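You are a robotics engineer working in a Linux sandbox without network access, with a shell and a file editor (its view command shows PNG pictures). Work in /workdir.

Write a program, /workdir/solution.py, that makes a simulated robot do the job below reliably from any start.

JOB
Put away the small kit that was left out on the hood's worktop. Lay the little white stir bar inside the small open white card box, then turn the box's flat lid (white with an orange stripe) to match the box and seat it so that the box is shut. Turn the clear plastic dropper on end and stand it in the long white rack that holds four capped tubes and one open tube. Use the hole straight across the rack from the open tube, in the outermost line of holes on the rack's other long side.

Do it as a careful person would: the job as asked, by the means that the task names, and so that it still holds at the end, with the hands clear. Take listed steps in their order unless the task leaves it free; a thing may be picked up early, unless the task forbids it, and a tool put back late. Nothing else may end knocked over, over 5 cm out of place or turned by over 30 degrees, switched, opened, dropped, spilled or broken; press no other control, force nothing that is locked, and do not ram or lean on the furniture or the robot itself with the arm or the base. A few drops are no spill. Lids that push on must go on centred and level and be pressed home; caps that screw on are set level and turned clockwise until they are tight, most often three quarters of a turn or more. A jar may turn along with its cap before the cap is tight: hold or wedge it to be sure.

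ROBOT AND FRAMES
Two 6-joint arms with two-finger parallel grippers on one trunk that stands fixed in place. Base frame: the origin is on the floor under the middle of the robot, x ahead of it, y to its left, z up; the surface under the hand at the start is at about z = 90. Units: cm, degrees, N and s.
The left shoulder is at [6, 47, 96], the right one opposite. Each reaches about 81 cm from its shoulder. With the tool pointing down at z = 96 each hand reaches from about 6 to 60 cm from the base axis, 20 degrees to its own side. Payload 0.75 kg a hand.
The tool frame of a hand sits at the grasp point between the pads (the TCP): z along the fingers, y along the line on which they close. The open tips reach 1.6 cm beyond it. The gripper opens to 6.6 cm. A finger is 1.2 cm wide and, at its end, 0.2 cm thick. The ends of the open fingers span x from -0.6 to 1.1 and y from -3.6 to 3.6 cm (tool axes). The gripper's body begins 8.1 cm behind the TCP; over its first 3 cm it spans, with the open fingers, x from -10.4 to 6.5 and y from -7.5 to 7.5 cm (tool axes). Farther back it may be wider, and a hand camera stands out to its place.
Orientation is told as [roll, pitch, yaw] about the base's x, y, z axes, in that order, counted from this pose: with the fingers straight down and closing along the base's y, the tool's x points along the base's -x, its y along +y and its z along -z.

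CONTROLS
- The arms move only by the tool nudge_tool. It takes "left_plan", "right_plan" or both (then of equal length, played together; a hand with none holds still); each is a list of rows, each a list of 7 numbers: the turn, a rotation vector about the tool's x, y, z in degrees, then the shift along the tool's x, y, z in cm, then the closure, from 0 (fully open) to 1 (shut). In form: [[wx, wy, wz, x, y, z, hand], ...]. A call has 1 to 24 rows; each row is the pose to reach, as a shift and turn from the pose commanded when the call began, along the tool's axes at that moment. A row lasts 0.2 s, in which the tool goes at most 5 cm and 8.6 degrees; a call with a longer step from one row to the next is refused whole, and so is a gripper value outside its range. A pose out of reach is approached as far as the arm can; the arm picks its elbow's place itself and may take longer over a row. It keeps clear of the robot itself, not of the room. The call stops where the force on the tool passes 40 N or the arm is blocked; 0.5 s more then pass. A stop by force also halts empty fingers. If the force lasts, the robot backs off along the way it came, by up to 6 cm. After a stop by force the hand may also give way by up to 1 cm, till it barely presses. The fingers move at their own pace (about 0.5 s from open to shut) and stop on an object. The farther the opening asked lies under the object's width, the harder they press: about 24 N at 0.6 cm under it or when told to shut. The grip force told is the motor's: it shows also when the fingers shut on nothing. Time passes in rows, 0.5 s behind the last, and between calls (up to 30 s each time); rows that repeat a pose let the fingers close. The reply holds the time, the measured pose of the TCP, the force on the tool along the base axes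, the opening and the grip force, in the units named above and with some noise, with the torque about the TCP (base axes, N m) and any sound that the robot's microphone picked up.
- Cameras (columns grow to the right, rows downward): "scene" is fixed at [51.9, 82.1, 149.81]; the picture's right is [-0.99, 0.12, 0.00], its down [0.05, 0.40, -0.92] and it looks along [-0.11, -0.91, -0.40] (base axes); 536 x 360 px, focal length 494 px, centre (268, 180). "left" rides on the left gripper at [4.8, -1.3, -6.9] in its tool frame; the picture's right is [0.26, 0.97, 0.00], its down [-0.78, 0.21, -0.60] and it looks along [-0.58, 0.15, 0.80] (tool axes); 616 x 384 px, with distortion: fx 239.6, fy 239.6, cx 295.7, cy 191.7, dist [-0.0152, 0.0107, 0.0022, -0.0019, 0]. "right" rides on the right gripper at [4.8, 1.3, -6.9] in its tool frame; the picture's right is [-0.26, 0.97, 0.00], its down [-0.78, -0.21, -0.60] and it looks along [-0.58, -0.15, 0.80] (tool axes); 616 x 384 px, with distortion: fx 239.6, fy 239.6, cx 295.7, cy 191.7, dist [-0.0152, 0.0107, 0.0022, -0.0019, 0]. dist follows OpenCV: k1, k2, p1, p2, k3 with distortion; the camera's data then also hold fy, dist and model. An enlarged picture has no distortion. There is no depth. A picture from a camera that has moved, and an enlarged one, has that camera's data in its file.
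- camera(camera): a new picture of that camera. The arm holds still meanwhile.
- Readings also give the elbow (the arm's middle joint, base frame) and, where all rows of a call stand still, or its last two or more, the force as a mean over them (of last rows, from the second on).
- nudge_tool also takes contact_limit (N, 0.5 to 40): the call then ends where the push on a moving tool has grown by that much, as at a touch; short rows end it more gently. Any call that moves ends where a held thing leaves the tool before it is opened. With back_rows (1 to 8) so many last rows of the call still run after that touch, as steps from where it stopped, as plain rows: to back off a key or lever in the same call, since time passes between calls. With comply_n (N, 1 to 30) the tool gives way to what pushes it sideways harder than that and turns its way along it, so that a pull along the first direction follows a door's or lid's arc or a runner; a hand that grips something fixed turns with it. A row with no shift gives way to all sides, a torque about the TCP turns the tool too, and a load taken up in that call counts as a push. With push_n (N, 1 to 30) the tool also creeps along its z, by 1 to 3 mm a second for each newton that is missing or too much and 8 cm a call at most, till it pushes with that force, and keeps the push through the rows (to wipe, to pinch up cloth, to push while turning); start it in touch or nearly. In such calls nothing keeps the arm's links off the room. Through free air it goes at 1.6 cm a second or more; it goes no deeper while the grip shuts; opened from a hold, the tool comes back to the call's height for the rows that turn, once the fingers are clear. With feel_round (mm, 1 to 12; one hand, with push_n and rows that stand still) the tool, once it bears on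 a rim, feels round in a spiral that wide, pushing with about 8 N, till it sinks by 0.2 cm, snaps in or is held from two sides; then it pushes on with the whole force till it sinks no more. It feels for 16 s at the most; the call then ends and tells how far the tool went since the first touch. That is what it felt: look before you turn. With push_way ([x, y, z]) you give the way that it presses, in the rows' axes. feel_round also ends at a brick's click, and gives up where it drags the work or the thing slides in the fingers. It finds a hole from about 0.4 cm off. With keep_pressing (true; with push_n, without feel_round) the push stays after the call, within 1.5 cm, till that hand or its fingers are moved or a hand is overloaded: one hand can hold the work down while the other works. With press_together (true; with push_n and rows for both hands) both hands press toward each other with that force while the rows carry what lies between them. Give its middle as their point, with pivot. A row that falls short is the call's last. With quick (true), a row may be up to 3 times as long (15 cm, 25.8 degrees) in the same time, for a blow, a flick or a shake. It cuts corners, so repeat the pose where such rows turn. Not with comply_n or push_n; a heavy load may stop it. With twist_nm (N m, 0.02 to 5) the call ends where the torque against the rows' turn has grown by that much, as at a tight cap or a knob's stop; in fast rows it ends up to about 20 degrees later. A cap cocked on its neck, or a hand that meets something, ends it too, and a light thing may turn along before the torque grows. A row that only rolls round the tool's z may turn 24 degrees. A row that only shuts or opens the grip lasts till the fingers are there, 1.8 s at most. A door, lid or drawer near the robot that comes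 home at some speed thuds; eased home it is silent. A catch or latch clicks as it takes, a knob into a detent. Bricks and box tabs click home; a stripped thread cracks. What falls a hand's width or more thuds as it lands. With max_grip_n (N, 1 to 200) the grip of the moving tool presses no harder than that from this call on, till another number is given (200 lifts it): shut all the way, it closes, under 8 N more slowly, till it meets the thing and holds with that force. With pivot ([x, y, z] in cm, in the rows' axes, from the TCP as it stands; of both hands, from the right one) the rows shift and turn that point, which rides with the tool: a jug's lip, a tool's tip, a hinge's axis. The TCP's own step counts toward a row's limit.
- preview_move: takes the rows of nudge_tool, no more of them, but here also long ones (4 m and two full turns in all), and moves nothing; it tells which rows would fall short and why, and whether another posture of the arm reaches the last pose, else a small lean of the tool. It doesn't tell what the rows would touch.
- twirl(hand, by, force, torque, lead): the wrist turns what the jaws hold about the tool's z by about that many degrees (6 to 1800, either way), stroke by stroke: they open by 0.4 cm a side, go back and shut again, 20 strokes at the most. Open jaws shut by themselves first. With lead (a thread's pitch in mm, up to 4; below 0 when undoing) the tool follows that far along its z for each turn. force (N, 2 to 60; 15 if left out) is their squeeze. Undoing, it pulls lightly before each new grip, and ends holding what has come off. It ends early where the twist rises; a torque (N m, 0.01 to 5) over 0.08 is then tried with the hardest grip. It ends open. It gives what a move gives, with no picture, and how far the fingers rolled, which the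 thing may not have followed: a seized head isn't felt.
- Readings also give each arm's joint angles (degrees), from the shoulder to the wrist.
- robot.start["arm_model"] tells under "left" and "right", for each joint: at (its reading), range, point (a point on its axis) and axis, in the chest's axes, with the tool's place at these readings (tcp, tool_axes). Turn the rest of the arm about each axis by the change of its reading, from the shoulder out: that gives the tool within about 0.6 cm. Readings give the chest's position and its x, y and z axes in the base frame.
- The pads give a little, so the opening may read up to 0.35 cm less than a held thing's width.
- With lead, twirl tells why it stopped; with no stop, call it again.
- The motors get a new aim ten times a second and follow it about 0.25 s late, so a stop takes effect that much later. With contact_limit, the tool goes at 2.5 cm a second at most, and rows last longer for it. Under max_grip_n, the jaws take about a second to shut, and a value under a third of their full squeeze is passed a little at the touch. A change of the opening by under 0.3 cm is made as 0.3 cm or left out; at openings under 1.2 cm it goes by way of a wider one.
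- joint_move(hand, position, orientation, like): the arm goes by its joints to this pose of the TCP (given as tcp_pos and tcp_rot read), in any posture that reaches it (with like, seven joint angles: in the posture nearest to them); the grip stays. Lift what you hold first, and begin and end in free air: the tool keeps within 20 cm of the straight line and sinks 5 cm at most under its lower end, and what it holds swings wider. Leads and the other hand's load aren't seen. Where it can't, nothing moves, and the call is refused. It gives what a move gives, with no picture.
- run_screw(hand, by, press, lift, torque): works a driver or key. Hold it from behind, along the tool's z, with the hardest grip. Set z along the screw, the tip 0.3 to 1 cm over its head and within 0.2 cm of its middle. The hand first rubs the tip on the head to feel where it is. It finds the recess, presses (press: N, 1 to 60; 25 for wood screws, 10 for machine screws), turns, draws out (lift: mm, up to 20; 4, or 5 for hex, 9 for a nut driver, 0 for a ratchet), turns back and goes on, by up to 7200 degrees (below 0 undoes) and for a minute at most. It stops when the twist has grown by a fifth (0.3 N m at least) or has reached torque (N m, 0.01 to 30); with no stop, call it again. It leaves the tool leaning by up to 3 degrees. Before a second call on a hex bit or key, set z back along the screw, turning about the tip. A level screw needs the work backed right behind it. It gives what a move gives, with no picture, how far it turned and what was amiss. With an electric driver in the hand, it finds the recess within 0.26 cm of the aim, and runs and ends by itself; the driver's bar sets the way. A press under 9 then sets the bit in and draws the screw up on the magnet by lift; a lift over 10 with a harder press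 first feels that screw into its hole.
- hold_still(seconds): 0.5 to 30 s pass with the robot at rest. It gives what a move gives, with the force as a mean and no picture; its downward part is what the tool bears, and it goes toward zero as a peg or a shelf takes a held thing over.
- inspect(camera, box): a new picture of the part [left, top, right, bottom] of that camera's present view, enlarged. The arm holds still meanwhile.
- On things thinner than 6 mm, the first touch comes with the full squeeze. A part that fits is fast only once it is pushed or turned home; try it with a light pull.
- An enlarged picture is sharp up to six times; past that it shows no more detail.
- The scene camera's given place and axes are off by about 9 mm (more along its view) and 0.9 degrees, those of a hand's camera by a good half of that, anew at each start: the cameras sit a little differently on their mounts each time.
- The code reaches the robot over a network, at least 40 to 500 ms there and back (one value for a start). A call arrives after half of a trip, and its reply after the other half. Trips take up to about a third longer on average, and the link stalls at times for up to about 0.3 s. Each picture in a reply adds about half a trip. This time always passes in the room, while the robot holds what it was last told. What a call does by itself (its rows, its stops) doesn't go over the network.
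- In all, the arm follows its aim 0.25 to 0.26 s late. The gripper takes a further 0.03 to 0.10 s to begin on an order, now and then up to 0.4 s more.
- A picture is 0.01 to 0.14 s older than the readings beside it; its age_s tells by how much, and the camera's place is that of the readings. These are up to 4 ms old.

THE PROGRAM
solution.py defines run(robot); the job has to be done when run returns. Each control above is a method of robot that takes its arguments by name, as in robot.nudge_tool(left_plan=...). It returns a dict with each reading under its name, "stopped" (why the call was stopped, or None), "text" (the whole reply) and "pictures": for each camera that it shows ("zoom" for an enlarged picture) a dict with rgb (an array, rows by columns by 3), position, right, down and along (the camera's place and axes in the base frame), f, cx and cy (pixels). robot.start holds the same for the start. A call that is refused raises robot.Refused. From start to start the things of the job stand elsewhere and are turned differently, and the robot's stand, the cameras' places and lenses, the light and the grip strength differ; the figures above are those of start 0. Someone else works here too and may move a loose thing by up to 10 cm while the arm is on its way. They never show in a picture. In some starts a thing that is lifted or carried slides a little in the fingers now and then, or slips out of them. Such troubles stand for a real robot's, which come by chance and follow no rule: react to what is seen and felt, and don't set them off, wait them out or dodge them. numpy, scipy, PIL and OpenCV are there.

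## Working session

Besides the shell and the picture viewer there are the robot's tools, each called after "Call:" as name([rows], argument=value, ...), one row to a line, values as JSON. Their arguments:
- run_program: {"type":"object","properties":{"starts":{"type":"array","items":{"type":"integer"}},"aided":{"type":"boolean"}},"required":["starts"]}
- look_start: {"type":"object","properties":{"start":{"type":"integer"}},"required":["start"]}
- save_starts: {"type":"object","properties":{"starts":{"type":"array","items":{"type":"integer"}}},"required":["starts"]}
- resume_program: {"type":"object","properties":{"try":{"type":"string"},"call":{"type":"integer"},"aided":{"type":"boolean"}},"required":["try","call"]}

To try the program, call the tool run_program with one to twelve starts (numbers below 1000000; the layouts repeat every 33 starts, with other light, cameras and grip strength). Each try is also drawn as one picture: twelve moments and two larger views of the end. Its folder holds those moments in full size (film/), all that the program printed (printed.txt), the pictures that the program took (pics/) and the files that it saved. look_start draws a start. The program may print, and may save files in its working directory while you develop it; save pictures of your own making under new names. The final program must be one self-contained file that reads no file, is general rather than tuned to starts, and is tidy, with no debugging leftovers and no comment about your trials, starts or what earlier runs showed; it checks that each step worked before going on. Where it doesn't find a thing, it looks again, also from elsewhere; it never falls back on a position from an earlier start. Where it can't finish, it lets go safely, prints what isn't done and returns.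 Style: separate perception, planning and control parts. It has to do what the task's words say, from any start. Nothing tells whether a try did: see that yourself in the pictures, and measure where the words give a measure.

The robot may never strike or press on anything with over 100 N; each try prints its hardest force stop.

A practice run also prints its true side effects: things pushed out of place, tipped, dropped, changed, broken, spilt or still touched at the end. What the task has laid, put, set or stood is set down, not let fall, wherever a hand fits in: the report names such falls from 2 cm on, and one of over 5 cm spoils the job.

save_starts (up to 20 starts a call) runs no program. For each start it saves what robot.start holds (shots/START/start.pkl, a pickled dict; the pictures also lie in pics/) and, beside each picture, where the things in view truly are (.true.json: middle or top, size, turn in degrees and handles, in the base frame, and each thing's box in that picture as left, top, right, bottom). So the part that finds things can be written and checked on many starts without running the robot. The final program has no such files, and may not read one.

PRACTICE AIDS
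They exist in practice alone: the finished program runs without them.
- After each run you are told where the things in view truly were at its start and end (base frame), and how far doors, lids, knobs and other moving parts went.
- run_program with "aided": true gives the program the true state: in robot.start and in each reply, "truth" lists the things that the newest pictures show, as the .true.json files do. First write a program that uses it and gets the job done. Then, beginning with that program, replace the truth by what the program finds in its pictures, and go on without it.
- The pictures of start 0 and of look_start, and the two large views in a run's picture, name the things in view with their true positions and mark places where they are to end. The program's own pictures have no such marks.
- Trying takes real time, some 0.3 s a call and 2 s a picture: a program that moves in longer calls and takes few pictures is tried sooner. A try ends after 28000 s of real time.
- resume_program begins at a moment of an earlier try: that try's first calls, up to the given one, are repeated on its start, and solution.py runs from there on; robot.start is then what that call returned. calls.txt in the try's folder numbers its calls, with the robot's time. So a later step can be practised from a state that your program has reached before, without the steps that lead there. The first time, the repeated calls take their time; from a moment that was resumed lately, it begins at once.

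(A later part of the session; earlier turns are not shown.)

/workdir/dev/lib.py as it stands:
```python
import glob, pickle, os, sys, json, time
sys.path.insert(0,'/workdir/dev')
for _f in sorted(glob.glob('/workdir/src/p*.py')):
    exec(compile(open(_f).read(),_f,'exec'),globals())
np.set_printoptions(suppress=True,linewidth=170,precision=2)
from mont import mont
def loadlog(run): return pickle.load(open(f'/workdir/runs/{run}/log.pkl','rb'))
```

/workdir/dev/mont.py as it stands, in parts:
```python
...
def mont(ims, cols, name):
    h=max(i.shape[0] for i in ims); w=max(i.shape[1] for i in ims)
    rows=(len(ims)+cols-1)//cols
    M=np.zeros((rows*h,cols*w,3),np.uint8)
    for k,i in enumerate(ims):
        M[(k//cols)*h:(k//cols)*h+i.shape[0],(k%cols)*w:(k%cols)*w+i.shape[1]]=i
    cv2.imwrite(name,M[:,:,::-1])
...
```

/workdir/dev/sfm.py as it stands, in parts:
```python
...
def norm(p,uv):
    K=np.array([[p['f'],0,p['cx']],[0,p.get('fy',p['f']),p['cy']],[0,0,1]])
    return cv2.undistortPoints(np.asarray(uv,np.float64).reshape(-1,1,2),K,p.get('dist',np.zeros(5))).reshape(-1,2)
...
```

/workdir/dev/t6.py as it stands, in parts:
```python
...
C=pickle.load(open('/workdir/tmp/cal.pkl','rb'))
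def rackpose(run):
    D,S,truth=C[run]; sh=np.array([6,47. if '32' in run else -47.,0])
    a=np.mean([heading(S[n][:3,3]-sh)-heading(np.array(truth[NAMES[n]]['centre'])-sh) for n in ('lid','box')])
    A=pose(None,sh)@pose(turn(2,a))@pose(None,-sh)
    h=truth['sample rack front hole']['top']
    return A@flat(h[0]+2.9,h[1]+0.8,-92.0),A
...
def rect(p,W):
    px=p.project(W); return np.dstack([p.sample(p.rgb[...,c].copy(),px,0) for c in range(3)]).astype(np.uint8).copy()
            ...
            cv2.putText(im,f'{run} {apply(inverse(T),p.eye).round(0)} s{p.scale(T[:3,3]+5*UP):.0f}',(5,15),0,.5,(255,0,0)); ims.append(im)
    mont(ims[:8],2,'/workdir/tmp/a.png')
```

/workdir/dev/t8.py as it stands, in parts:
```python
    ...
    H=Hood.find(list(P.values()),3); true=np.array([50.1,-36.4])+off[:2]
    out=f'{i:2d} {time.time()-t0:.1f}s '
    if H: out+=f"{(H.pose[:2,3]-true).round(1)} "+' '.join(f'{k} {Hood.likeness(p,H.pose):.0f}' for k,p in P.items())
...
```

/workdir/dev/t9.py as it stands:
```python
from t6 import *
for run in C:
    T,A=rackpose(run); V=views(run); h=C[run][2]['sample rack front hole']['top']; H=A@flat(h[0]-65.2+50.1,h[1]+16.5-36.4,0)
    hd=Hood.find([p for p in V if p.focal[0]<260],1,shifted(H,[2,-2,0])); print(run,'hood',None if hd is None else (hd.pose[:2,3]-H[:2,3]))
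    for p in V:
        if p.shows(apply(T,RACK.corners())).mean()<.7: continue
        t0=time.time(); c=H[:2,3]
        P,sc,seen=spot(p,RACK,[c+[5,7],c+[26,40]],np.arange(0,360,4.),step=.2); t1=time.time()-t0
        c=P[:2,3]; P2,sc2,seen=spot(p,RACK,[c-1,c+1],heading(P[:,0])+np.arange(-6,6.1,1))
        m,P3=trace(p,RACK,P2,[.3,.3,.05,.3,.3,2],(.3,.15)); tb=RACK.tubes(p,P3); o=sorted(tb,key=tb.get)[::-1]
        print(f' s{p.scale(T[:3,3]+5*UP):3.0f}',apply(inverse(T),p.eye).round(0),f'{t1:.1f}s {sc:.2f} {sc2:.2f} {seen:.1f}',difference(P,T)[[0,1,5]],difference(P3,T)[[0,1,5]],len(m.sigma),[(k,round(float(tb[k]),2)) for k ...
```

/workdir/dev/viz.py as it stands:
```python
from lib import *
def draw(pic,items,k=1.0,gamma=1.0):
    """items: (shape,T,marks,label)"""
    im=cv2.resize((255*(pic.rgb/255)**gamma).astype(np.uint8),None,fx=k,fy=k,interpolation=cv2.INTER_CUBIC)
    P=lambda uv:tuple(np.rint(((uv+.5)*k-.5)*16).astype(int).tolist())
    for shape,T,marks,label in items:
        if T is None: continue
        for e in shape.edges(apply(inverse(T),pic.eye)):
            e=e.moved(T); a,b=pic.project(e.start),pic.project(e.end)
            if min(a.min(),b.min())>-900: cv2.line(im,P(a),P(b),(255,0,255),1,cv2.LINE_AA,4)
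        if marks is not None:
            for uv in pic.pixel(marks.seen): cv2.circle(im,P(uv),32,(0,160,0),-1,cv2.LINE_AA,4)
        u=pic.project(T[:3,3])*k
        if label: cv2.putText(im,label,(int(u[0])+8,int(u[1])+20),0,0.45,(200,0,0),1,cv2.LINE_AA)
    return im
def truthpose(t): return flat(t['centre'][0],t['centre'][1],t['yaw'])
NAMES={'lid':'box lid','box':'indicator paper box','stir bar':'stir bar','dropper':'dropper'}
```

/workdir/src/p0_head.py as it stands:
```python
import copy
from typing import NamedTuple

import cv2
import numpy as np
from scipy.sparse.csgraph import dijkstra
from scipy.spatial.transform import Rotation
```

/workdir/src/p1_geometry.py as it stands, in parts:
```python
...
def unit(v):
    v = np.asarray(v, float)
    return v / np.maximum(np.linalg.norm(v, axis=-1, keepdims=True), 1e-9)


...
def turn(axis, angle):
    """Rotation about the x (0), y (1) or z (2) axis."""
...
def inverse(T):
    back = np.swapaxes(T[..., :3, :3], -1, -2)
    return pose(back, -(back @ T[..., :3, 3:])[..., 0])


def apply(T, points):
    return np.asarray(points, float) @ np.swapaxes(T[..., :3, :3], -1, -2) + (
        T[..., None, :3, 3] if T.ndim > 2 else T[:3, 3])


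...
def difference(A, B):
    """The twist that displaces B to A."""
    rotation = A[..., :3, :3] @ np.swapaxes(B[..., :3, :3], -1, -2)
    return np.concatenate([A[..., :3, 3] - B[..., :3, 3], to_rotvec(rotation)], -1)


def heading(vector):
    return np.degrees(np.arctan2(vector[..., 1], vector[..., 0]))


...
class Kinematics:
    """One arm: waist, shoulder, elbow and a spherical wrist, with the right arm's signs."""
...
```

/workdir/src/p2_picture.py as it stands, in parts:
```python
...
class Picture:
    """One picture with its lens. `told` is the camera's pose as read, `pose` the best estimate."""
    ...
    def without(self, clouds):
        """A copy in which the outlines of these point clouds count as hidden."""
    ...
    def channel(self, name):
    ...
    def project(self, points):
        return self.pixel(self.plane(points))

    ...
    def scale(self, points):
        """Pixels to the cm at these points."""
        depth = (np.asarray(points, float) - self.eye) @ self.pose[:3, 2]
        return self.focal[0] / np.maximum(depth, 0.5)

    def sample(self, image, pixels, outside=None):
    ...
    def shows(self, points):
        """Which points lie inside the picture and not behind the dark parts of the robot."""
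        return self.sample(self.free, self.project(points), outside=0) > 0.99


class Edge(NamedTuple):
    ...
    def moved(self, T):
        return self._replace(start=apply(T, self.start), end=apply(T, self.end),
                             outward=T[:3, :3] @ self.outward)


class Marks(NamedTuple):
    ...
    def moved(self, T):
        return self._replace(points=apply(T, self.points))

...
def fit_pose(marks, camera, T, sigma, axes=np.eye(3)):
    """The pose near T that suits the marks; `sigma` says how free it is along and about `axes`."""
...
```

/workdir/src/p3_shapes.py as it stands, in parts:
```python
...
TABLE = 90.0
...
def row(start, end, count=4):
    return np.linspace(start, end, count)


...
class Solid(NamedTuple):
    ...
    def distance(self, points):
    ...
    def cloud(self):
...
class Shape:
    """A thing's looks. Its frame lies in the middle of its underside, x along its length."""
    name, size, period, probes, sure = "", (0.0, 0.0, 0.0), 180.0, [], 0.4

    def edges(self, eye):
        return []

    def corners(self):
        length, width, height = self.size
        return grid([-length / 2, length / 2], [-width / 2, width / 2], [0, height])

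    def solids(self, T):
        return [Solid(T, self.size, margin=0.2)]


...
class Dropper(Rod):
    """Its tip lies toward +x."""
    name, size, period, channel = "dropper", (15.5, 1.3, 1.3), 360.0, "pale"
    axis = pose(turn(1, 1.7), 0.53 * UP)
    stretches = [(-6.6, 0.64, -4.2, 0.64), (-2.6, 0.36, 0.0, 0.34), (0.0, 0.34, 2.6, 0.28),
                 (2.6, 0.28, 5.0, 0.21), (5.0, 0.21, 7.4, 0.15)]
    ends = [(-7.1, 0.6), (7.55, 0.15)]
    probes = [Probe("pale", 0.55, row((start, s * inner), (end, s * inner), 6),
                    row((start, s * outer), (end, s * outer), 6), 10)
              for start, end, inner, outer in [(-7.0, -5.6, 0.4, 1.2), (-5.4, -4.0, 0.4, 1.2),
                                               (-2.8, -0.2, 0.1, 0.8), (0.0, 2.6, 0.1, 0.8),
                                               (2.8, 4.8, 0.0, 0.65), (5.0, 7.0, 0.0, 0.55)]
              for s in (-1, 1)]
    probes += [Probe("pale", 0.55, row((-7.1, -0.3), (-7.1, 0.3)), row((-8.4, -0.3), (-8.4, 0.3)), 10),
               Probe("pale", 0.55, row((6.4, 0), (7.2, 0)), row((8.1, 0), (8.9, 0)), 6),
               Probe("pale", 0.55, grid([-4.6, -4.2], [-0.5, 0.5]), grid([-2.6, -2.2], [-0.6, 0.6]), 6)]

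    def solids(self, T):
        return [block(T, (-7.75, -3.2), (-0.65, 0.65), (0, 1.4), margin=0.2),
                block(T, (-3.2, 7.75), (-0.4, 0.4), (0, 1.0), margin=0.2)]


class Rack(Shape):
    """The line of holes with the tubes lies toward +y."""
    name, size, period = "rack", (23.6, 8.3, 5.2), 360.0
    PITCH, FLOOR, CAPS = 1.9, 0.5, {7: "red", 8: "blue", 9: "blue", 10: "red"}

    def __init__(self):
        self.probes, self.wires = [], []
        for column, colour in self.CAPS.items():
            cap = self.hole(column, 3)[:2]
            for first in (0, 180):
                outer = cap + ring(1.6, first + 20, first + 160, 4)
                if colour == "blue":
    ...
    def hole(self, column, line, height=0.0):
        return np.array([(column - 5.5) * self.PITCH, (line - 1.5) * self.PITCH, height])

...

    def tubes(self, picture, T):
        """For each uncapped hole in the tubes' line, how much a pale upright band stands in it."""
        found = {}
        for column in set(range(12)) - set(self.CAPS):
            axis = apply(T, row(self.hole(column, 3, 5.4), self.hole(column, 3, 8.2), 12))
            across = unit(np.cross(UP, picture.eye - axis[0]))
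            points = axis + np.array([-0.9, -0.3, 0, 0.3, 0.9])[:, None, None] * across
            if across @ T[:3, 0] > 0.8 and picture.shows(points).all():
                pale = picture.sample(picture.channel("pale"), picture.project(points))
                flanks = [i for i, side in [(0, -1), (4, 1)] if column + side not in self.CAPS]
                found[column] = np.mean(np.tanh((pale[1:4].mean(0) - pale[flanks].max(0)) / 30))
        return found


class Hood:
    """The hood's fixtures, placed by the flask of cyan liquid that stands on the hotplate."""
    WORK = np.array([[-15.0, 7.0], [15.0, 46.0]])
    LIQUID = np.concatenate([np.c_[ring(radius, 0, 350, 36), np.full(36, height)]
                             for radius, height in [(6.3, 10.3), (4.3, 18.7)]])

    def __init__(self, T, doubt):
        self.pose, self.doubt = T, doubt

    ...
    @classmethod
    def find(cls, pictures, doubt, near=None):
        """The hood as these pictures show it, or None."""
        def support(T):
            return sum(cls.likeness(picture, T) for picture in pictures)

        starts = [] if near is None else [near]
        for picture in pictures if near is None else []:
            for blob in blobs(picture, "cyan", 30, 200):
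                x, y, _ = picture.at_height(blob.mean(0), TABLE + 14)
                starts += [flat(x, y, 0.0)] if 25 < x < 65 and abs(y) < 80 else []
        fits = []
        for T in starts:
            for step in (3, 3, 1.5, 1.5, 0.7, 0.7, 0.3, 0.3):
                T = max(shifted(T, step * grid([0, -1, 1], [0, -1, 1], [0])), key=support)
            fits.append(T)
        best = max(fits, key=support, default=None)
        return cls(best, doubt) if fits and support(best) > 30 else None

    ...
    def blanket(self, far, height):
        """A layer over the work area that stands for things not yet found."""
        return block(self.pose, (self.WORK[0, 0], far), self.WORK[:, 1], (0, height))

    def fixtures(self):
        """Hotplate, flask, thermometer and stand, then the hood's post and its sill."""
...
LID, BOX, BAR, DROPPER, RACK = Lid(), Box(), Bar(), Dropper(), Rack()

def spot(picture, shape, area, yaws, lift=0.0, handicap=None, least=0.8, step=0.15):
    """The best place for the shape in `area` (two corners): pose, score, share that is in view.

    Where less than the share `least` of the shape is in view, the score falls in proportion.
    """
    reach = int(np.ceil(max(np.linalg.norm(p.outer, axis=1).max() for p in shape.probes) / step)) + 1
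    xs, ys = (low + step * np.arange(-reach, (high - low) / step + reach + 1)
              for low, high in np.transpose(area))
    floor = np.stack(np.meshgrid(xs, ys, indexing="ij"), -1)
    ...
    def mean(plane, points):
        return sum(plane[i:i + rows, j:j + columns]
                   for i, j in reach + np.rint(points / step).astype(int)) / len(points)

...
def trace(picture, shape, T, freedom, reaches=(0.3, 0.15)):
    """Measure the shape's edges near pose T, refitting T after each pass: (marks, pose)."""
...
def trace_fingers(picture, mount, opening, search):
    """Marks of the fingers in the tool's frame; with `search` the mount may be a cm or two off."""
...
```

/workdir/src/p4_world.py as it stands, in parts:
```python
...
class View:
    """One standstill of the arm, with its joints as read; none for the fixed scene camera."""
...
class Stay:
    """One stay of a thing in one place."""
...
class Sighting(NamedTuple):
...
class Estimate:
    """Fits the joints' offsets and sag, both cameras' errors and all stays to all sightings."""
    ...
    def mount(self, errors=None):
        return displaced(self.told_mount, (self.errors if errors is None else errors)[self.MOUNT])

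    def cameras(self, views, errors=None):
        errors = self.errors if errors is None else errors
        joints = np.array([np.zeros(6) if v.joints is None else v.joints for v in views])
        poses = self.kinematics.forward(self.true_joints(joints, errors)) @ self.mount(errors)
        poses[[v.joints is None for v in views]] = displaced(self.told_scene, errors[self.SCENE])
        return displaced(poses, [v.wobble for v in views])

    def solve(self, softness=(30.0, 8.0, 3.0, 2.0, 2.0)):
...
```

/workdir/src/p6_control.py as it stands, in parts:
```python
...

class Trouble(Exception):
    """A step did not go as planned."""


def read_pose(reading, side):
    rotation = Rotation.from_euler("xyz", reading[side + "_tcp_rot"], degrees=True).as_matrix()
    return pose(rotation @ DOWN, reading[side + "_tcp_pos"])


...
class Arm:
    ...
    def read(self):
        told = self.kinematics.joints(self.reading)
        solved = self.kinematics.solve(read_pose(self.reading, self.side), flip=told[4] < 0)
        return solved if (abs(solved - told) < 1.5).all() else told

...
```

```bash
cd /workdir && python - <<'E'
p='src/p3_shapes.py'; s=open(p).read()
a=s.index('    def tubes(self'); b=s.index('class Hood:')
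s=s[:a]+'''    def tubes(self, picture, T):
        """For each uncapped hole in the tubes' line, how much a pale upright band stands in it."""
        found = {}
        for column in set(range(12)) - set(self.CAPS):
            axis = apply(T, row(self.hole(column, 3, 5.4), self.hole(column, 3, 8.2), 12))
            points = axis + np.array([-0.95, -0.3, 0, 0.3, 0.95])[:, None, None] * T[:3, 0]
            facing = unit(np.cross(UP, picture.eye - axis[0])) @ T[:3, 0]
            if facing > 0.8 and picture.shows(points).all():
                pale = picture.sample(picture.channel("pale"), picture.project(points))
                found[column] = np.mean(np.tanh((pale[1:4].mean(0) - pale[[0, 4]].max(0)) / 30))
        return found


'''+s[b:]
open(p,'w').write(s)
E
cd dev; python t9.py | cut -c1-24,84-
```

```text
006_start8 hood [0.1 0.2
 s  7 [  1. -32.  27.] 0 0.68), (3, 0.08)]
 s  9 [ 13. -16.  25.] 0 0.71), (5, -0.76)]
 s 16 [ 13. -16.  25.] 0 0.69), (5, -0.39)]
 s  8 [ 11. -14.  28.] 0 0.66), (11, -0.53)]
 s 18 [ 11. -14.  28.] 0(6, 0.65), (5, -0.37)]
006_start32 hood [ 0.1 -
 s  6 [  7. -35.  31.] 02 [(6, 0.62), (11, 0.51)]
 s 10 [ 4. -8. 26.] 0.2s(6, 0.39), (11, 0.29)]
 s 24 [ 4. -8. 26.] 0.2s(4, -0.41)]
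 s 10 [  2. -15.  29.] 02 [(6, 0.4), (11, 0.11)]
 s 19 [  2. -15.  29.] 02 [(6, 0.19), (1, -0.14)]
 s 10 [ -0. -21.  21.] 08 [(11, -0.22)]
004_start0 hood [ 0.1 -0
 s  6 [ -3. -36.  29.] 0(6, 0.81), (0, -0.2)]
 s  8 [ -4. -29.  16.] 02 []
 s 10 [ -4. -25.  15.] 02 []
 s  8 [ -4. -30.  16.] 02 []
 s  7 [ -2. -29.  29.] 02 [(6, 0.81), (11, -0.14)]
 s  7 [ -2. -29.  29.] 0(6, 0.81), (0, -0.23)]
 s  7 [ -2. -29.  28.] 0(6, 0.81), (5, -0.21)]
005_start12 hood [-0.2 -
 s  6 [  2. -35.  26.] 02 [(6, 0.8), (3, 0.02)]
 s  8 [ -3. -30.  16.] 02 []
 s  7 [ -4. -29.  18.] 02 [(6, 0.32), (3, -0.47)]
005_start15 hood [0.2 0.
 s  8 [ -3. -29.  16.] 0]
 s  8 [ -5. -28.  16.] 02 []
```

```bash
cd /workdir && cat >> src/p4_world.py <<'E'


class World:
    """Where the things are, as far as the pictures have shown."""
    LEVEL = np.array([1.0, 1.0, 0.0, 0.0, 0.0, 6.0])

    def __init__(self, estimate, hood):
        self.estimate, self.hood = estimate, hood
        self.stays = {}
        self.missing = [LID, BOX, RACK, DROPPER, BAR]
        self.refuted = []
        self.tube_votes = np.zeros(12)

    def pose(self, shape):
        if shape not in self.stays:
            raise Trouble(f"the {shape.name} is not where it was")
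        return self.stays[shape].pose

    def put(self, shape, T):
        self.remove(shape)
        self.stays[shape] = Stay(shape, T)

    def remove(self, shape):
        self.stays.pop(shape, None)
        self.missing = [other for other in self.missing if other is not shape]

    def lose(self, shape):
        self.remove(shape)
        self.missing.append(shape)

    def aim(self, picture):
        picture.pose = self.estimate.cameras([picture.view])[0]
        return picture

    def things(self, *but):
        return [solid for shape, stay in self.stays.items() if shape not in but
                for solid in shape.solids(stay.pose)]

    def solids(self, *but):
        """All that the arm has to keep clear of, save the given things."""
        solids = self.hood.solids() + self.things(*but)
        if RACK in self.missing:
            solids.append(self.hood.blanket(26.0, 11.0))
        elif BOX in self.missing:
            solids.append(self.hood.blanket(15.0, 3.0))
        return solids

    def unhidden(self, picture, shape):
        """The picture without the parts that show other things."""
        others = self.hood.fixtures()
        for other, stay in self.stays.items():
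            under = stay.pose[2, 3] < self.stays.get(shape, stay).pose[2, 3] - 1
            if other is not shape and not under:
                others += other.solids(stay.pose)
        return self.aim(picture).without([solid.cloud() for solid in others])

    def measure(self, picture, shape, T):
        """A sighting's marks from a rough pose, and the level pose that they give on their own."""
        loose = 0.1 * self.slack(picture.view)
        marks, _ = trace(picture, shape, T, [0.4, 0.4, loose, 6 * loose, 6 * loose, 3.0],
                         (0.35, 0.2, 0.15))
        return marks, fit_pose(marks, picture.pose, T, self.LEVEL)

    def slack(self, view):
        """How far from its expected place a thing may appear, for want of calibration."""
        views = {s.view for s in self.estimate.sightings}
        if view.joints is None:
            return 1.2 if view in views else 5.0
        return np.interp(len(views), [1, 2, 5], [5.0, 3.5, 1.2])

    def follow(self, picture, shapes=None):
        """Look for known things where they were. Returns those seen; those gone go missing."""
        fresh, slack = [], self.slack(picture.view)
        for shape in [s for s in shapes or self.stays if s in self.stays]:
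            stay, clear = self.stays[shape], self.unhidden(picture, shape)
            centre, yaw = stay.pose[:2, 3], heading(stay.pose[:, 0])
            if share_shown(clear, shape, stay.pose) < 0.3:
                continue
            T, score, seen = spot(
                clear, shape, [centre - slack, centre + slack],
                yaw + np.arange(-10, 10.1, shape.yaw_step / 2), stay.pose[2, 3] - TABLE, least=0.4,
                handicap=lambda xy: 0.05 * ((xy - centre) ** 2).sum(-1) / slack ** 2)
            if score > shape.sure:
                marks, T = self.measure(clear, shape, T)
                if len(marks.sigma) >= 4:
                    fresh.append(Sighting(picture.view, stay, marks))
                    self.count_tubes(picture, shape, T)
            elif score < 0.7 * shape.sure and share_shown(clear, shape, stay.pose) > 0.65:
                self.lose(shape)
        self.absorb(picture, fresh)
        return [sighting.stay.shape for sighting in fresh]

    def absorb(self, picture, fresh):
        """Add sightings to the estimate; a thing whose sighting stands apart has been moved."""
        old = self.estimate.sightings
        self.estimate.sightings = old + fresh
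        self.estimate.solve()
        self.aim(picture)
        for i, (view, stay, marks) in enumerate(fresh):
            own, corners = fit_pose(marks, picture.pose, stay.pose, self.LEVEL), stay.shape.corners()
            apart = np.linalg.norm(apply(own, corners) - apply(stay.pose, corners), axis=1).max()
            if apart > 0.15 + 3.0 / picture.scale(own[:3, 3]):
                self.put(stay.shape, own)
                fresh[i] = Sighting(view, self.stays[stay.shape], marks)
        self.estimate.sightings = old + fresh
        self.estimate.solve((3.0, 2.0, 2.0))
        self.aim(picture)

    def candidate(self, picture, shape):
        """The likeliest place of a missing thing in one picture: score and pose."""
        clear = self.unhidden(picture, shape)
        area = self.hood.area() + [[-4, -3], [10 if shape is RACK else 4, 8]]
        solids = self.hood.fixtures()[:1] + self.things(shape)
        wrong = [place for other, place in self.refuted if other is shape]

        def handicap(xy):
            points = np.dstack([xy, np.full(xy.shape[:2], TABLE + 0.1)])
            taken = np.min([solid.distance(points) + solid.margin for solid in solids], axis=0) < 0.3
            return taken + sum(0.25 * (np.linalg.norm(xy - place, axis=2) < 2.5) for place in wrong)

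        T, score, _ = spot(clear, shape, area, np.arange(0, shape.period, shape.yaw_step),
                           handicap=handicap, step=0.18)
        T, score, _ = spot(clear, shape, T[:2, 3] + [[-0.6], [0.6]],
                           heading(T[:, 0]) + np.linspace(-1, 1, 7) * shape.yaw_step, handicap=handicap)
        return score, T

    def search(self, pictures, shapes=None):
        """Take up those missing things that show clearly in one of the pictures."""
        for shape in [s for s in shapes or self.missing if s in self.missing]:
            found = [(*self.candidate(picture, shape), picture) for picture in pictures]
            score, T, picture = max(found, key=lambda entry: entry[0])
            if score > shape.sure + 0.05:
                self.put(shape, T)
                self.follow(picture, [shape])

    def count_tubes(self, picture, shape, T):
        if shape is RACK:
            for column, vote in RACK.tubes(picture, T).items():
                self.tube_votes[column] += vote

    def open_tube(self):
        """The rack's column that holds the open tube, or None while that is unclear."""
        second, first = np.argsort(self.tube_votes)[-2:]
        return first if self.tube_votes[first] > max(self.tube_votes[second], 0) + 0.6 else None
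E
python - <<'E'
p='/workdir/src/p3_shapes.py'; s=open(p).read()
s=s.replace('''    name, size, period, probes, sure = "", (0.0, 0.0, 0.0), 180.0, [], 0.4
''','''    name, size, period, probes = "", (0.0, 0.0, 0.0), 180.0, []
    yaw_step, sure = 5.0, 0.42
''')
s=s.replace('''    axis = pose(turn(1, 1.7), 0.53 * UP)
''','''    axis, yaw_step, sure = pose(turn(1, 1.7), 0.53 * UP), 2.5, 0.33
''')
s=s.replace('''    name, size, period = "rack", (23.6, 8.3, 5.2), 360.0
''','''    name, size, period, yaw_step = "rack", (23.6, 8.3, 5.2), 360.0, 4.0
''')
s=s.replace('''def spot(picture''','''def share_shown(picture, shape, T):
    """The share of the shape's probes that the picture shows."""
    points = [np.r_[probe.inner, probe.outer] for probe in shape.probes]
    return np.mean([picture.shows(apply(T, np.c_[p, np.full(len(p), probe.height)])).all()
                    for p, probe in zip(points, shape.probes)])


def spot(picture''')
open(p,'w').write(s)
p='/workdir/src/p6_control.py'; s=open(p).read()
s=s.replace('''class Trouble(Exception):
    """A step did not go as planned."""


''','')
open(p,'w').write(s)
open('/workdir/src/p0_head.py','a').write('''

class Trouble(Exception):
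    """A step did not go as planned."""
''')
E
cd dev; cat > t10.py <<'E'
# offline: feed the tracker with the pictures of a logged run
from viz import *
def feed(run,side='right'):
    L=loadlog(run); S=L[0][2]; truth={}
    for n,k,r in L:
        for t in r.get('truth',[]): truth.setdefault(t['name'],t)
    P={k:Picture(v) for k,v in S['pictures'].items()}; K=Kinematics(S,side)
    E=Estimate(K,inverse(read_pose(S,side))@P[side].told,P['scene'].told); E.fingers=trace_fingers(P[side],E.mount(),6.6,True); E.solve()
    W=World(E,Hood.find(list(P.values()),3)); wide=[]
    for n,k,r in L[1:]:
        if n not in('camera','inspect') or k['camera']!=side: continue
        p=Picture(r['pictures'][side if n=='camera' else 'zoom']); t0=time.time()
        if n=='camera': view=View(K.solve(p.told@inverse(E.told_mount))); wide.append(p)
        p.view=view; old=dict(W.stays); seen=W.follow(p)
        if n=='camera': W.search([p],[LID,BOX,RACK])
        if n=='camera' and len(wide)==4: W.hood=Hood.find([W.aim(w) for w in wide],0,W.hood.pose); W.search(wide)
        print(n[:3],f'{time.time()-t0:.1f}s',[s.name for s in seen],'NEW',[s.name for s in W.stays if W.stays[s] is not old.get(s)],'LOST',[s.name for s in old if s not in W.stays],
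          *[difference(st.pose,truthpose(truth[NAMES[s.name]]))[[0,1,5]].round(1) for s,st in W.stays.items() if s.name in NAMES])
    print(W.tube_votes,W.open_tube())
feed('006_start8'); feed('006_start32','left')
E
python t10.py
```

```text
cam 1.2s [] NEW ['box'] LOST [] [ 15.3 -15.1  88.4]
ins 0.1s [] NEW [] LOST [] [ 15.3 -15.1  88.4]
cam 1.2s ['box'] NEW ['lid'] LOST [] [ 13.2 -17.9  95.2] [-4.2 -2.2  3.7]
ins 0.1s ['lid'] NEW [] LOST [] [ 13.3 -17.9  95.3] [-4.1 -2.1  3.6]
cam 0.8s ['box'] NEW [] LOST [] [ 13.2 -18.7  93.1] [-3.8 -2.1  1.8]
ins 0.1s [] NEW [] LOST [] [ 13.2 -18.7  93.1] [-3.8 -2.1  1.8]
cam 7.0s ['lid'] NEW ['lid', 'dropper', 'stir bar'] LOST [] [ 13.3 -18.7  93.1] [-3.1 -3.7 -4.5] [-3.5  0.1  1.5] [-2.  -4.9 -7.6]
ins 0.2s ['dropper', 'stir bar'] NEW [] LOST [] [ 13.7 -18.9  92.7] [-2.6 -3.4 -4.5] [-3.   1.  -0.2] [-3.8 -3.4 -5.2]
cam 1.0s ['box', 'lid', 'dropper'] NEW ['box', 'dropper', 'rack'] LOST [] [-2.1 -4.1 -4.4] [-2.8 -3.7 -2.7] [ 12.8 -20.1  92.2] [-2.3  0.6 -2.3]
ins 0.2s [] NEW [] LOST [] [-2.1 -4.1 -4.4] [-2.8 -3.7 -2.7] [ 12.8 -20.1  92.2] [-2.3  0.6 -2.3]
cam 0.2s ['lid', 'stir bar', 'dropper', 'rack'] NEW [] LOST [] [-2.  -4.1 -4.7] [-2.8 -3.8 -2.4] [ 12.9 -20.2  91.7] [-2.2  1.1 -3. ]
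ins 0.2s [] NEW [] LOST [] [-2.  -4.1 -4.7] [-2.8 -3.8 -2.4] [ 12.9 -20.2  91.7] [-2.2  1.1 -3. ]
cam 0.2s ['lid'] NEW ['lid'] LOST [] [-2.5 -3.5 -2.4] [ 13.4 -19.8  89.7] [-1.9  1.3 -2.9] [-0.3 -3.2 -0.6]
ins 0.2s ['lid'] NEW [] LOST [] [-2.7 -3.7 -2.2] [ 13.2 -20.   90.4] [-2.1  1.2 -2.8] [-0.4 -3.3 -0.3]
cam 0.2s [] NEW [] LOST [] [-2.7 -3.7 -2.2] [ 13.2 -20.   90.4] [-2.1  1.2 -2.8] [-0.4 -3.3 -0.3]
ins 0.1s [] NEW [] LOST [] [-2.7 -3.7 -2.2] [ 13.2 -20.   90.4] [-2.1  1.2 -2.8] [-0.4 -3.3 -0.3]
cam 0.2s ['stir bar', 'dropper'] NEW ['stir bar', 'dropper'] LOST [] [ 13.3 -19.8  90.1] [-0.4 -3.2 -0.3] [-2.2 -2.5  0.5] [-2.6 -0.  -0.3]
ins 0.2s ['stir bar'] NEW [] LOST [] [ 13.2 -20.   90.4] [-0.4 -3.3 -0.3] [-2.3 -2.4  0.5] [-2.8 -0.1 -0.2]
cam 0.6s ['dropper'] NEW ['lid'] LOST [] [ 13.3 -19.9  90.1] [-2.2 -2.3  0.5] [-2.6 -0.2  0.2] [-2.9 -3.2 -0.8]
ins 0.2s ['dropper'] NEW [] LOST [] [ 13.3 -19.9  90.1] [-2.2 -2.3  0.4] [-2.5 -0.  -0.2] [-2.9 -3.2 -0.8]
[ 0.    0.    0.    0.   -0.19  0.23  1.12  0.    0.    0.    0.    0.29] 6
cam 1.5s [] NEW ['lid', 'box', 'rack'] LOST [] [-0.1  0.2 -2.7] [ 22.  -10.9 -98.3]
ins 0.1s [] NEW [] LOST [] [-0.1  0.2 -2.7] [ 22.  -10.9 -98.3]
cam 0.2s ['lid', 'rack'] NEW [] LOST [] [0.8 0.4 0.2] [ 23.9  -9.4 -95.8]
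ins 0.1s ['lid'] NEW [] LOST [] [0.7 0.5 0.3] [ 23.9  -9.3 -95.7]
cam 0.1s [] NEW [] LOST [] [0.7 0.5 0.3] [ 23.9  -9.3 -95.7]
ins 0.1s [] NEW [] LOST [] [0.7 0.5 0.3] [ 23.9  -9.3 -95.7]
cam 3.8s ['lid', 'rack'] NEW ['dropper', 'stir bar'] LOST [] [ 0.8  0.3 -0.4] [ 23.7  -9.7 -96.4] [1.  2.9 0.7] [ 0.8  0.1 -0.4]
ins 0.2s ['rack', 'dropper', 'stir bar'] NEW ['rack'] LOST [] [ 0.9  0.4 -0.2] [ 23.8  -9.5 -96.1] [0.9 0.2 0.3] [ 1.  -0.1 -0.2]
cam 0.2s ['lid', 'dropper', 'rack'] NEW ['rack'] LOST [] [ 0.8  0.5 -0.2] [ 23.7  -9.5 -96.2] [0.8 0.3 0.2] [ 0.9 -0.  -0.2]
ins 0.2s ['rack'] NEW [] LOST [] [ 0.8  0.5 -0.2] [ 23.7  -9.5 -96.2] [0.8 0.3 0.3] [ 0.9 -0.  -0.2]
cam 0.2s ['dropper', 'stir bar', 'rack'] NEW ['dropper'] LOST [] [ 0.8  0.5 -0.1] [ 23.7  -9.5 -96.1] [ 0.8  0.  -0.2] [1.  2.4 0.6]
ins 0.2s ['rack'] NEW [] LOST [] [ 0.8  0.4 -0.1] [ 23.7  -9.5 -96.1] [ 0.8  0.  -0.2] [1.  2.4 0.6]
cam 0.2s ['lid', 'rack', 'dropper'] NEW [] LOST [] [ 0.8  0.5 -0.1] [ 23.7  -9.5 -96.2] [ 0.8  0.1 -0.3] [0.9 2.1 0.5]
ins 0.2s ['lid'] NEW [] LOST [] [ 0.8  0.4 -0.1] [ 23.7  -9.5 -96.1] [ 0.8  0.1 -0.3] [0.9 2.1 0.6]
cam 0.2s ['rack', 'dropper'] NEW [] LOST [] [ 0.6  0.4 -0.1] [ 23.5  -9.5 -96.1] [ 0.6  0.1 -0.6] [0.7 2.2 1. ]
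ins 0.1s [] NEW [] LOST [] [ 0.6  0.4 -0.1] [ 23.5  -9.5 -96.1] [ 0.6  0.1 -0.6] [0.7 2.2 1. ]
cam 0.2s ['stir bar'] NEW [] LOST [] [ 0.6  0.4 -0. ] [ 23.5  -9.5 -96. ] [ 0.6  0.  -0.3] [0.7 2.1 1.1]
ins 0.2s ['stir bar'] NEW [] LOST [] [ 0.6  0.4 -0.1] [ 23.5  -9.5 -96. ] [ 0.6  0.  -0.2] [0.8 2.1 1.1]
cam 0.2s ['stir bar', 'rack', 'dropper'] NEW ['dropper'] LOST [] [ 0.6  0.4 -0.1] [ 23.5  -9.5 -96.1] [ 0.6  0.1 -0.2] [0.8 3.9 1.4]
ins 0.2s ['dropper'] NEW [] LOST [] [ 0.6  0.4 -0.1] [ 23.4  -9.5 -96.1] [ 0.6  0.  -0.2] [0.9 5.  1.1]
[-1.31 -1.   -1.85 -3.3  -2.69 -3.45  4.41  0.    0.    0.    0.    0.39] 6
```

```bash
cd /workdir/dev && cat > t11.py <<'E'
from t6 import *
ims=[]
for run in ('006_start32','006_start8','005_start12'):
    T,A=rackpose(run); D=A@truthpose(C[run][2]['dropper']); V=[p for p in views(run) if share_shown(p,DROPPER,D)>.6]
    for p in V[:8 if '32' in run else 4]:
        c=D[:2,3]; P,sc,seen=spot(p,DROPPER,[c-4,c+4],heading(D[:,0])+np.arange(-5,5.1,1.25),least=.4)
        u,v=np.meshgrid(np.arange(-11,11,1/40),np.arange(2,-2,-1/40)); W=apply(D,np.dstack([u,v,0*u+.55]).reshape(-1,3)).reshape(u.shape+(3,))
        im=rect(p,W); ch=p.sample(p.channel('pale'),p.project(W)); ch=np.clip((ch-np.median(ch))*3+100,0,255).astype(np.uint8)
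        cv2.putText(im,f'{run} s{p.scale(D[:3,3]):.0f} {sc:.2f} {seen:.1f} {(inverse(D)@P)[:2,3].round(1)}',(5,15),0,.5,(255,0,0)); ims+=[im,np.dstack([ch]*3)]
mont(ims[:24],2,'/workdir/tmp/a.png')
E
python t11.py
```

```text
(no output)
```

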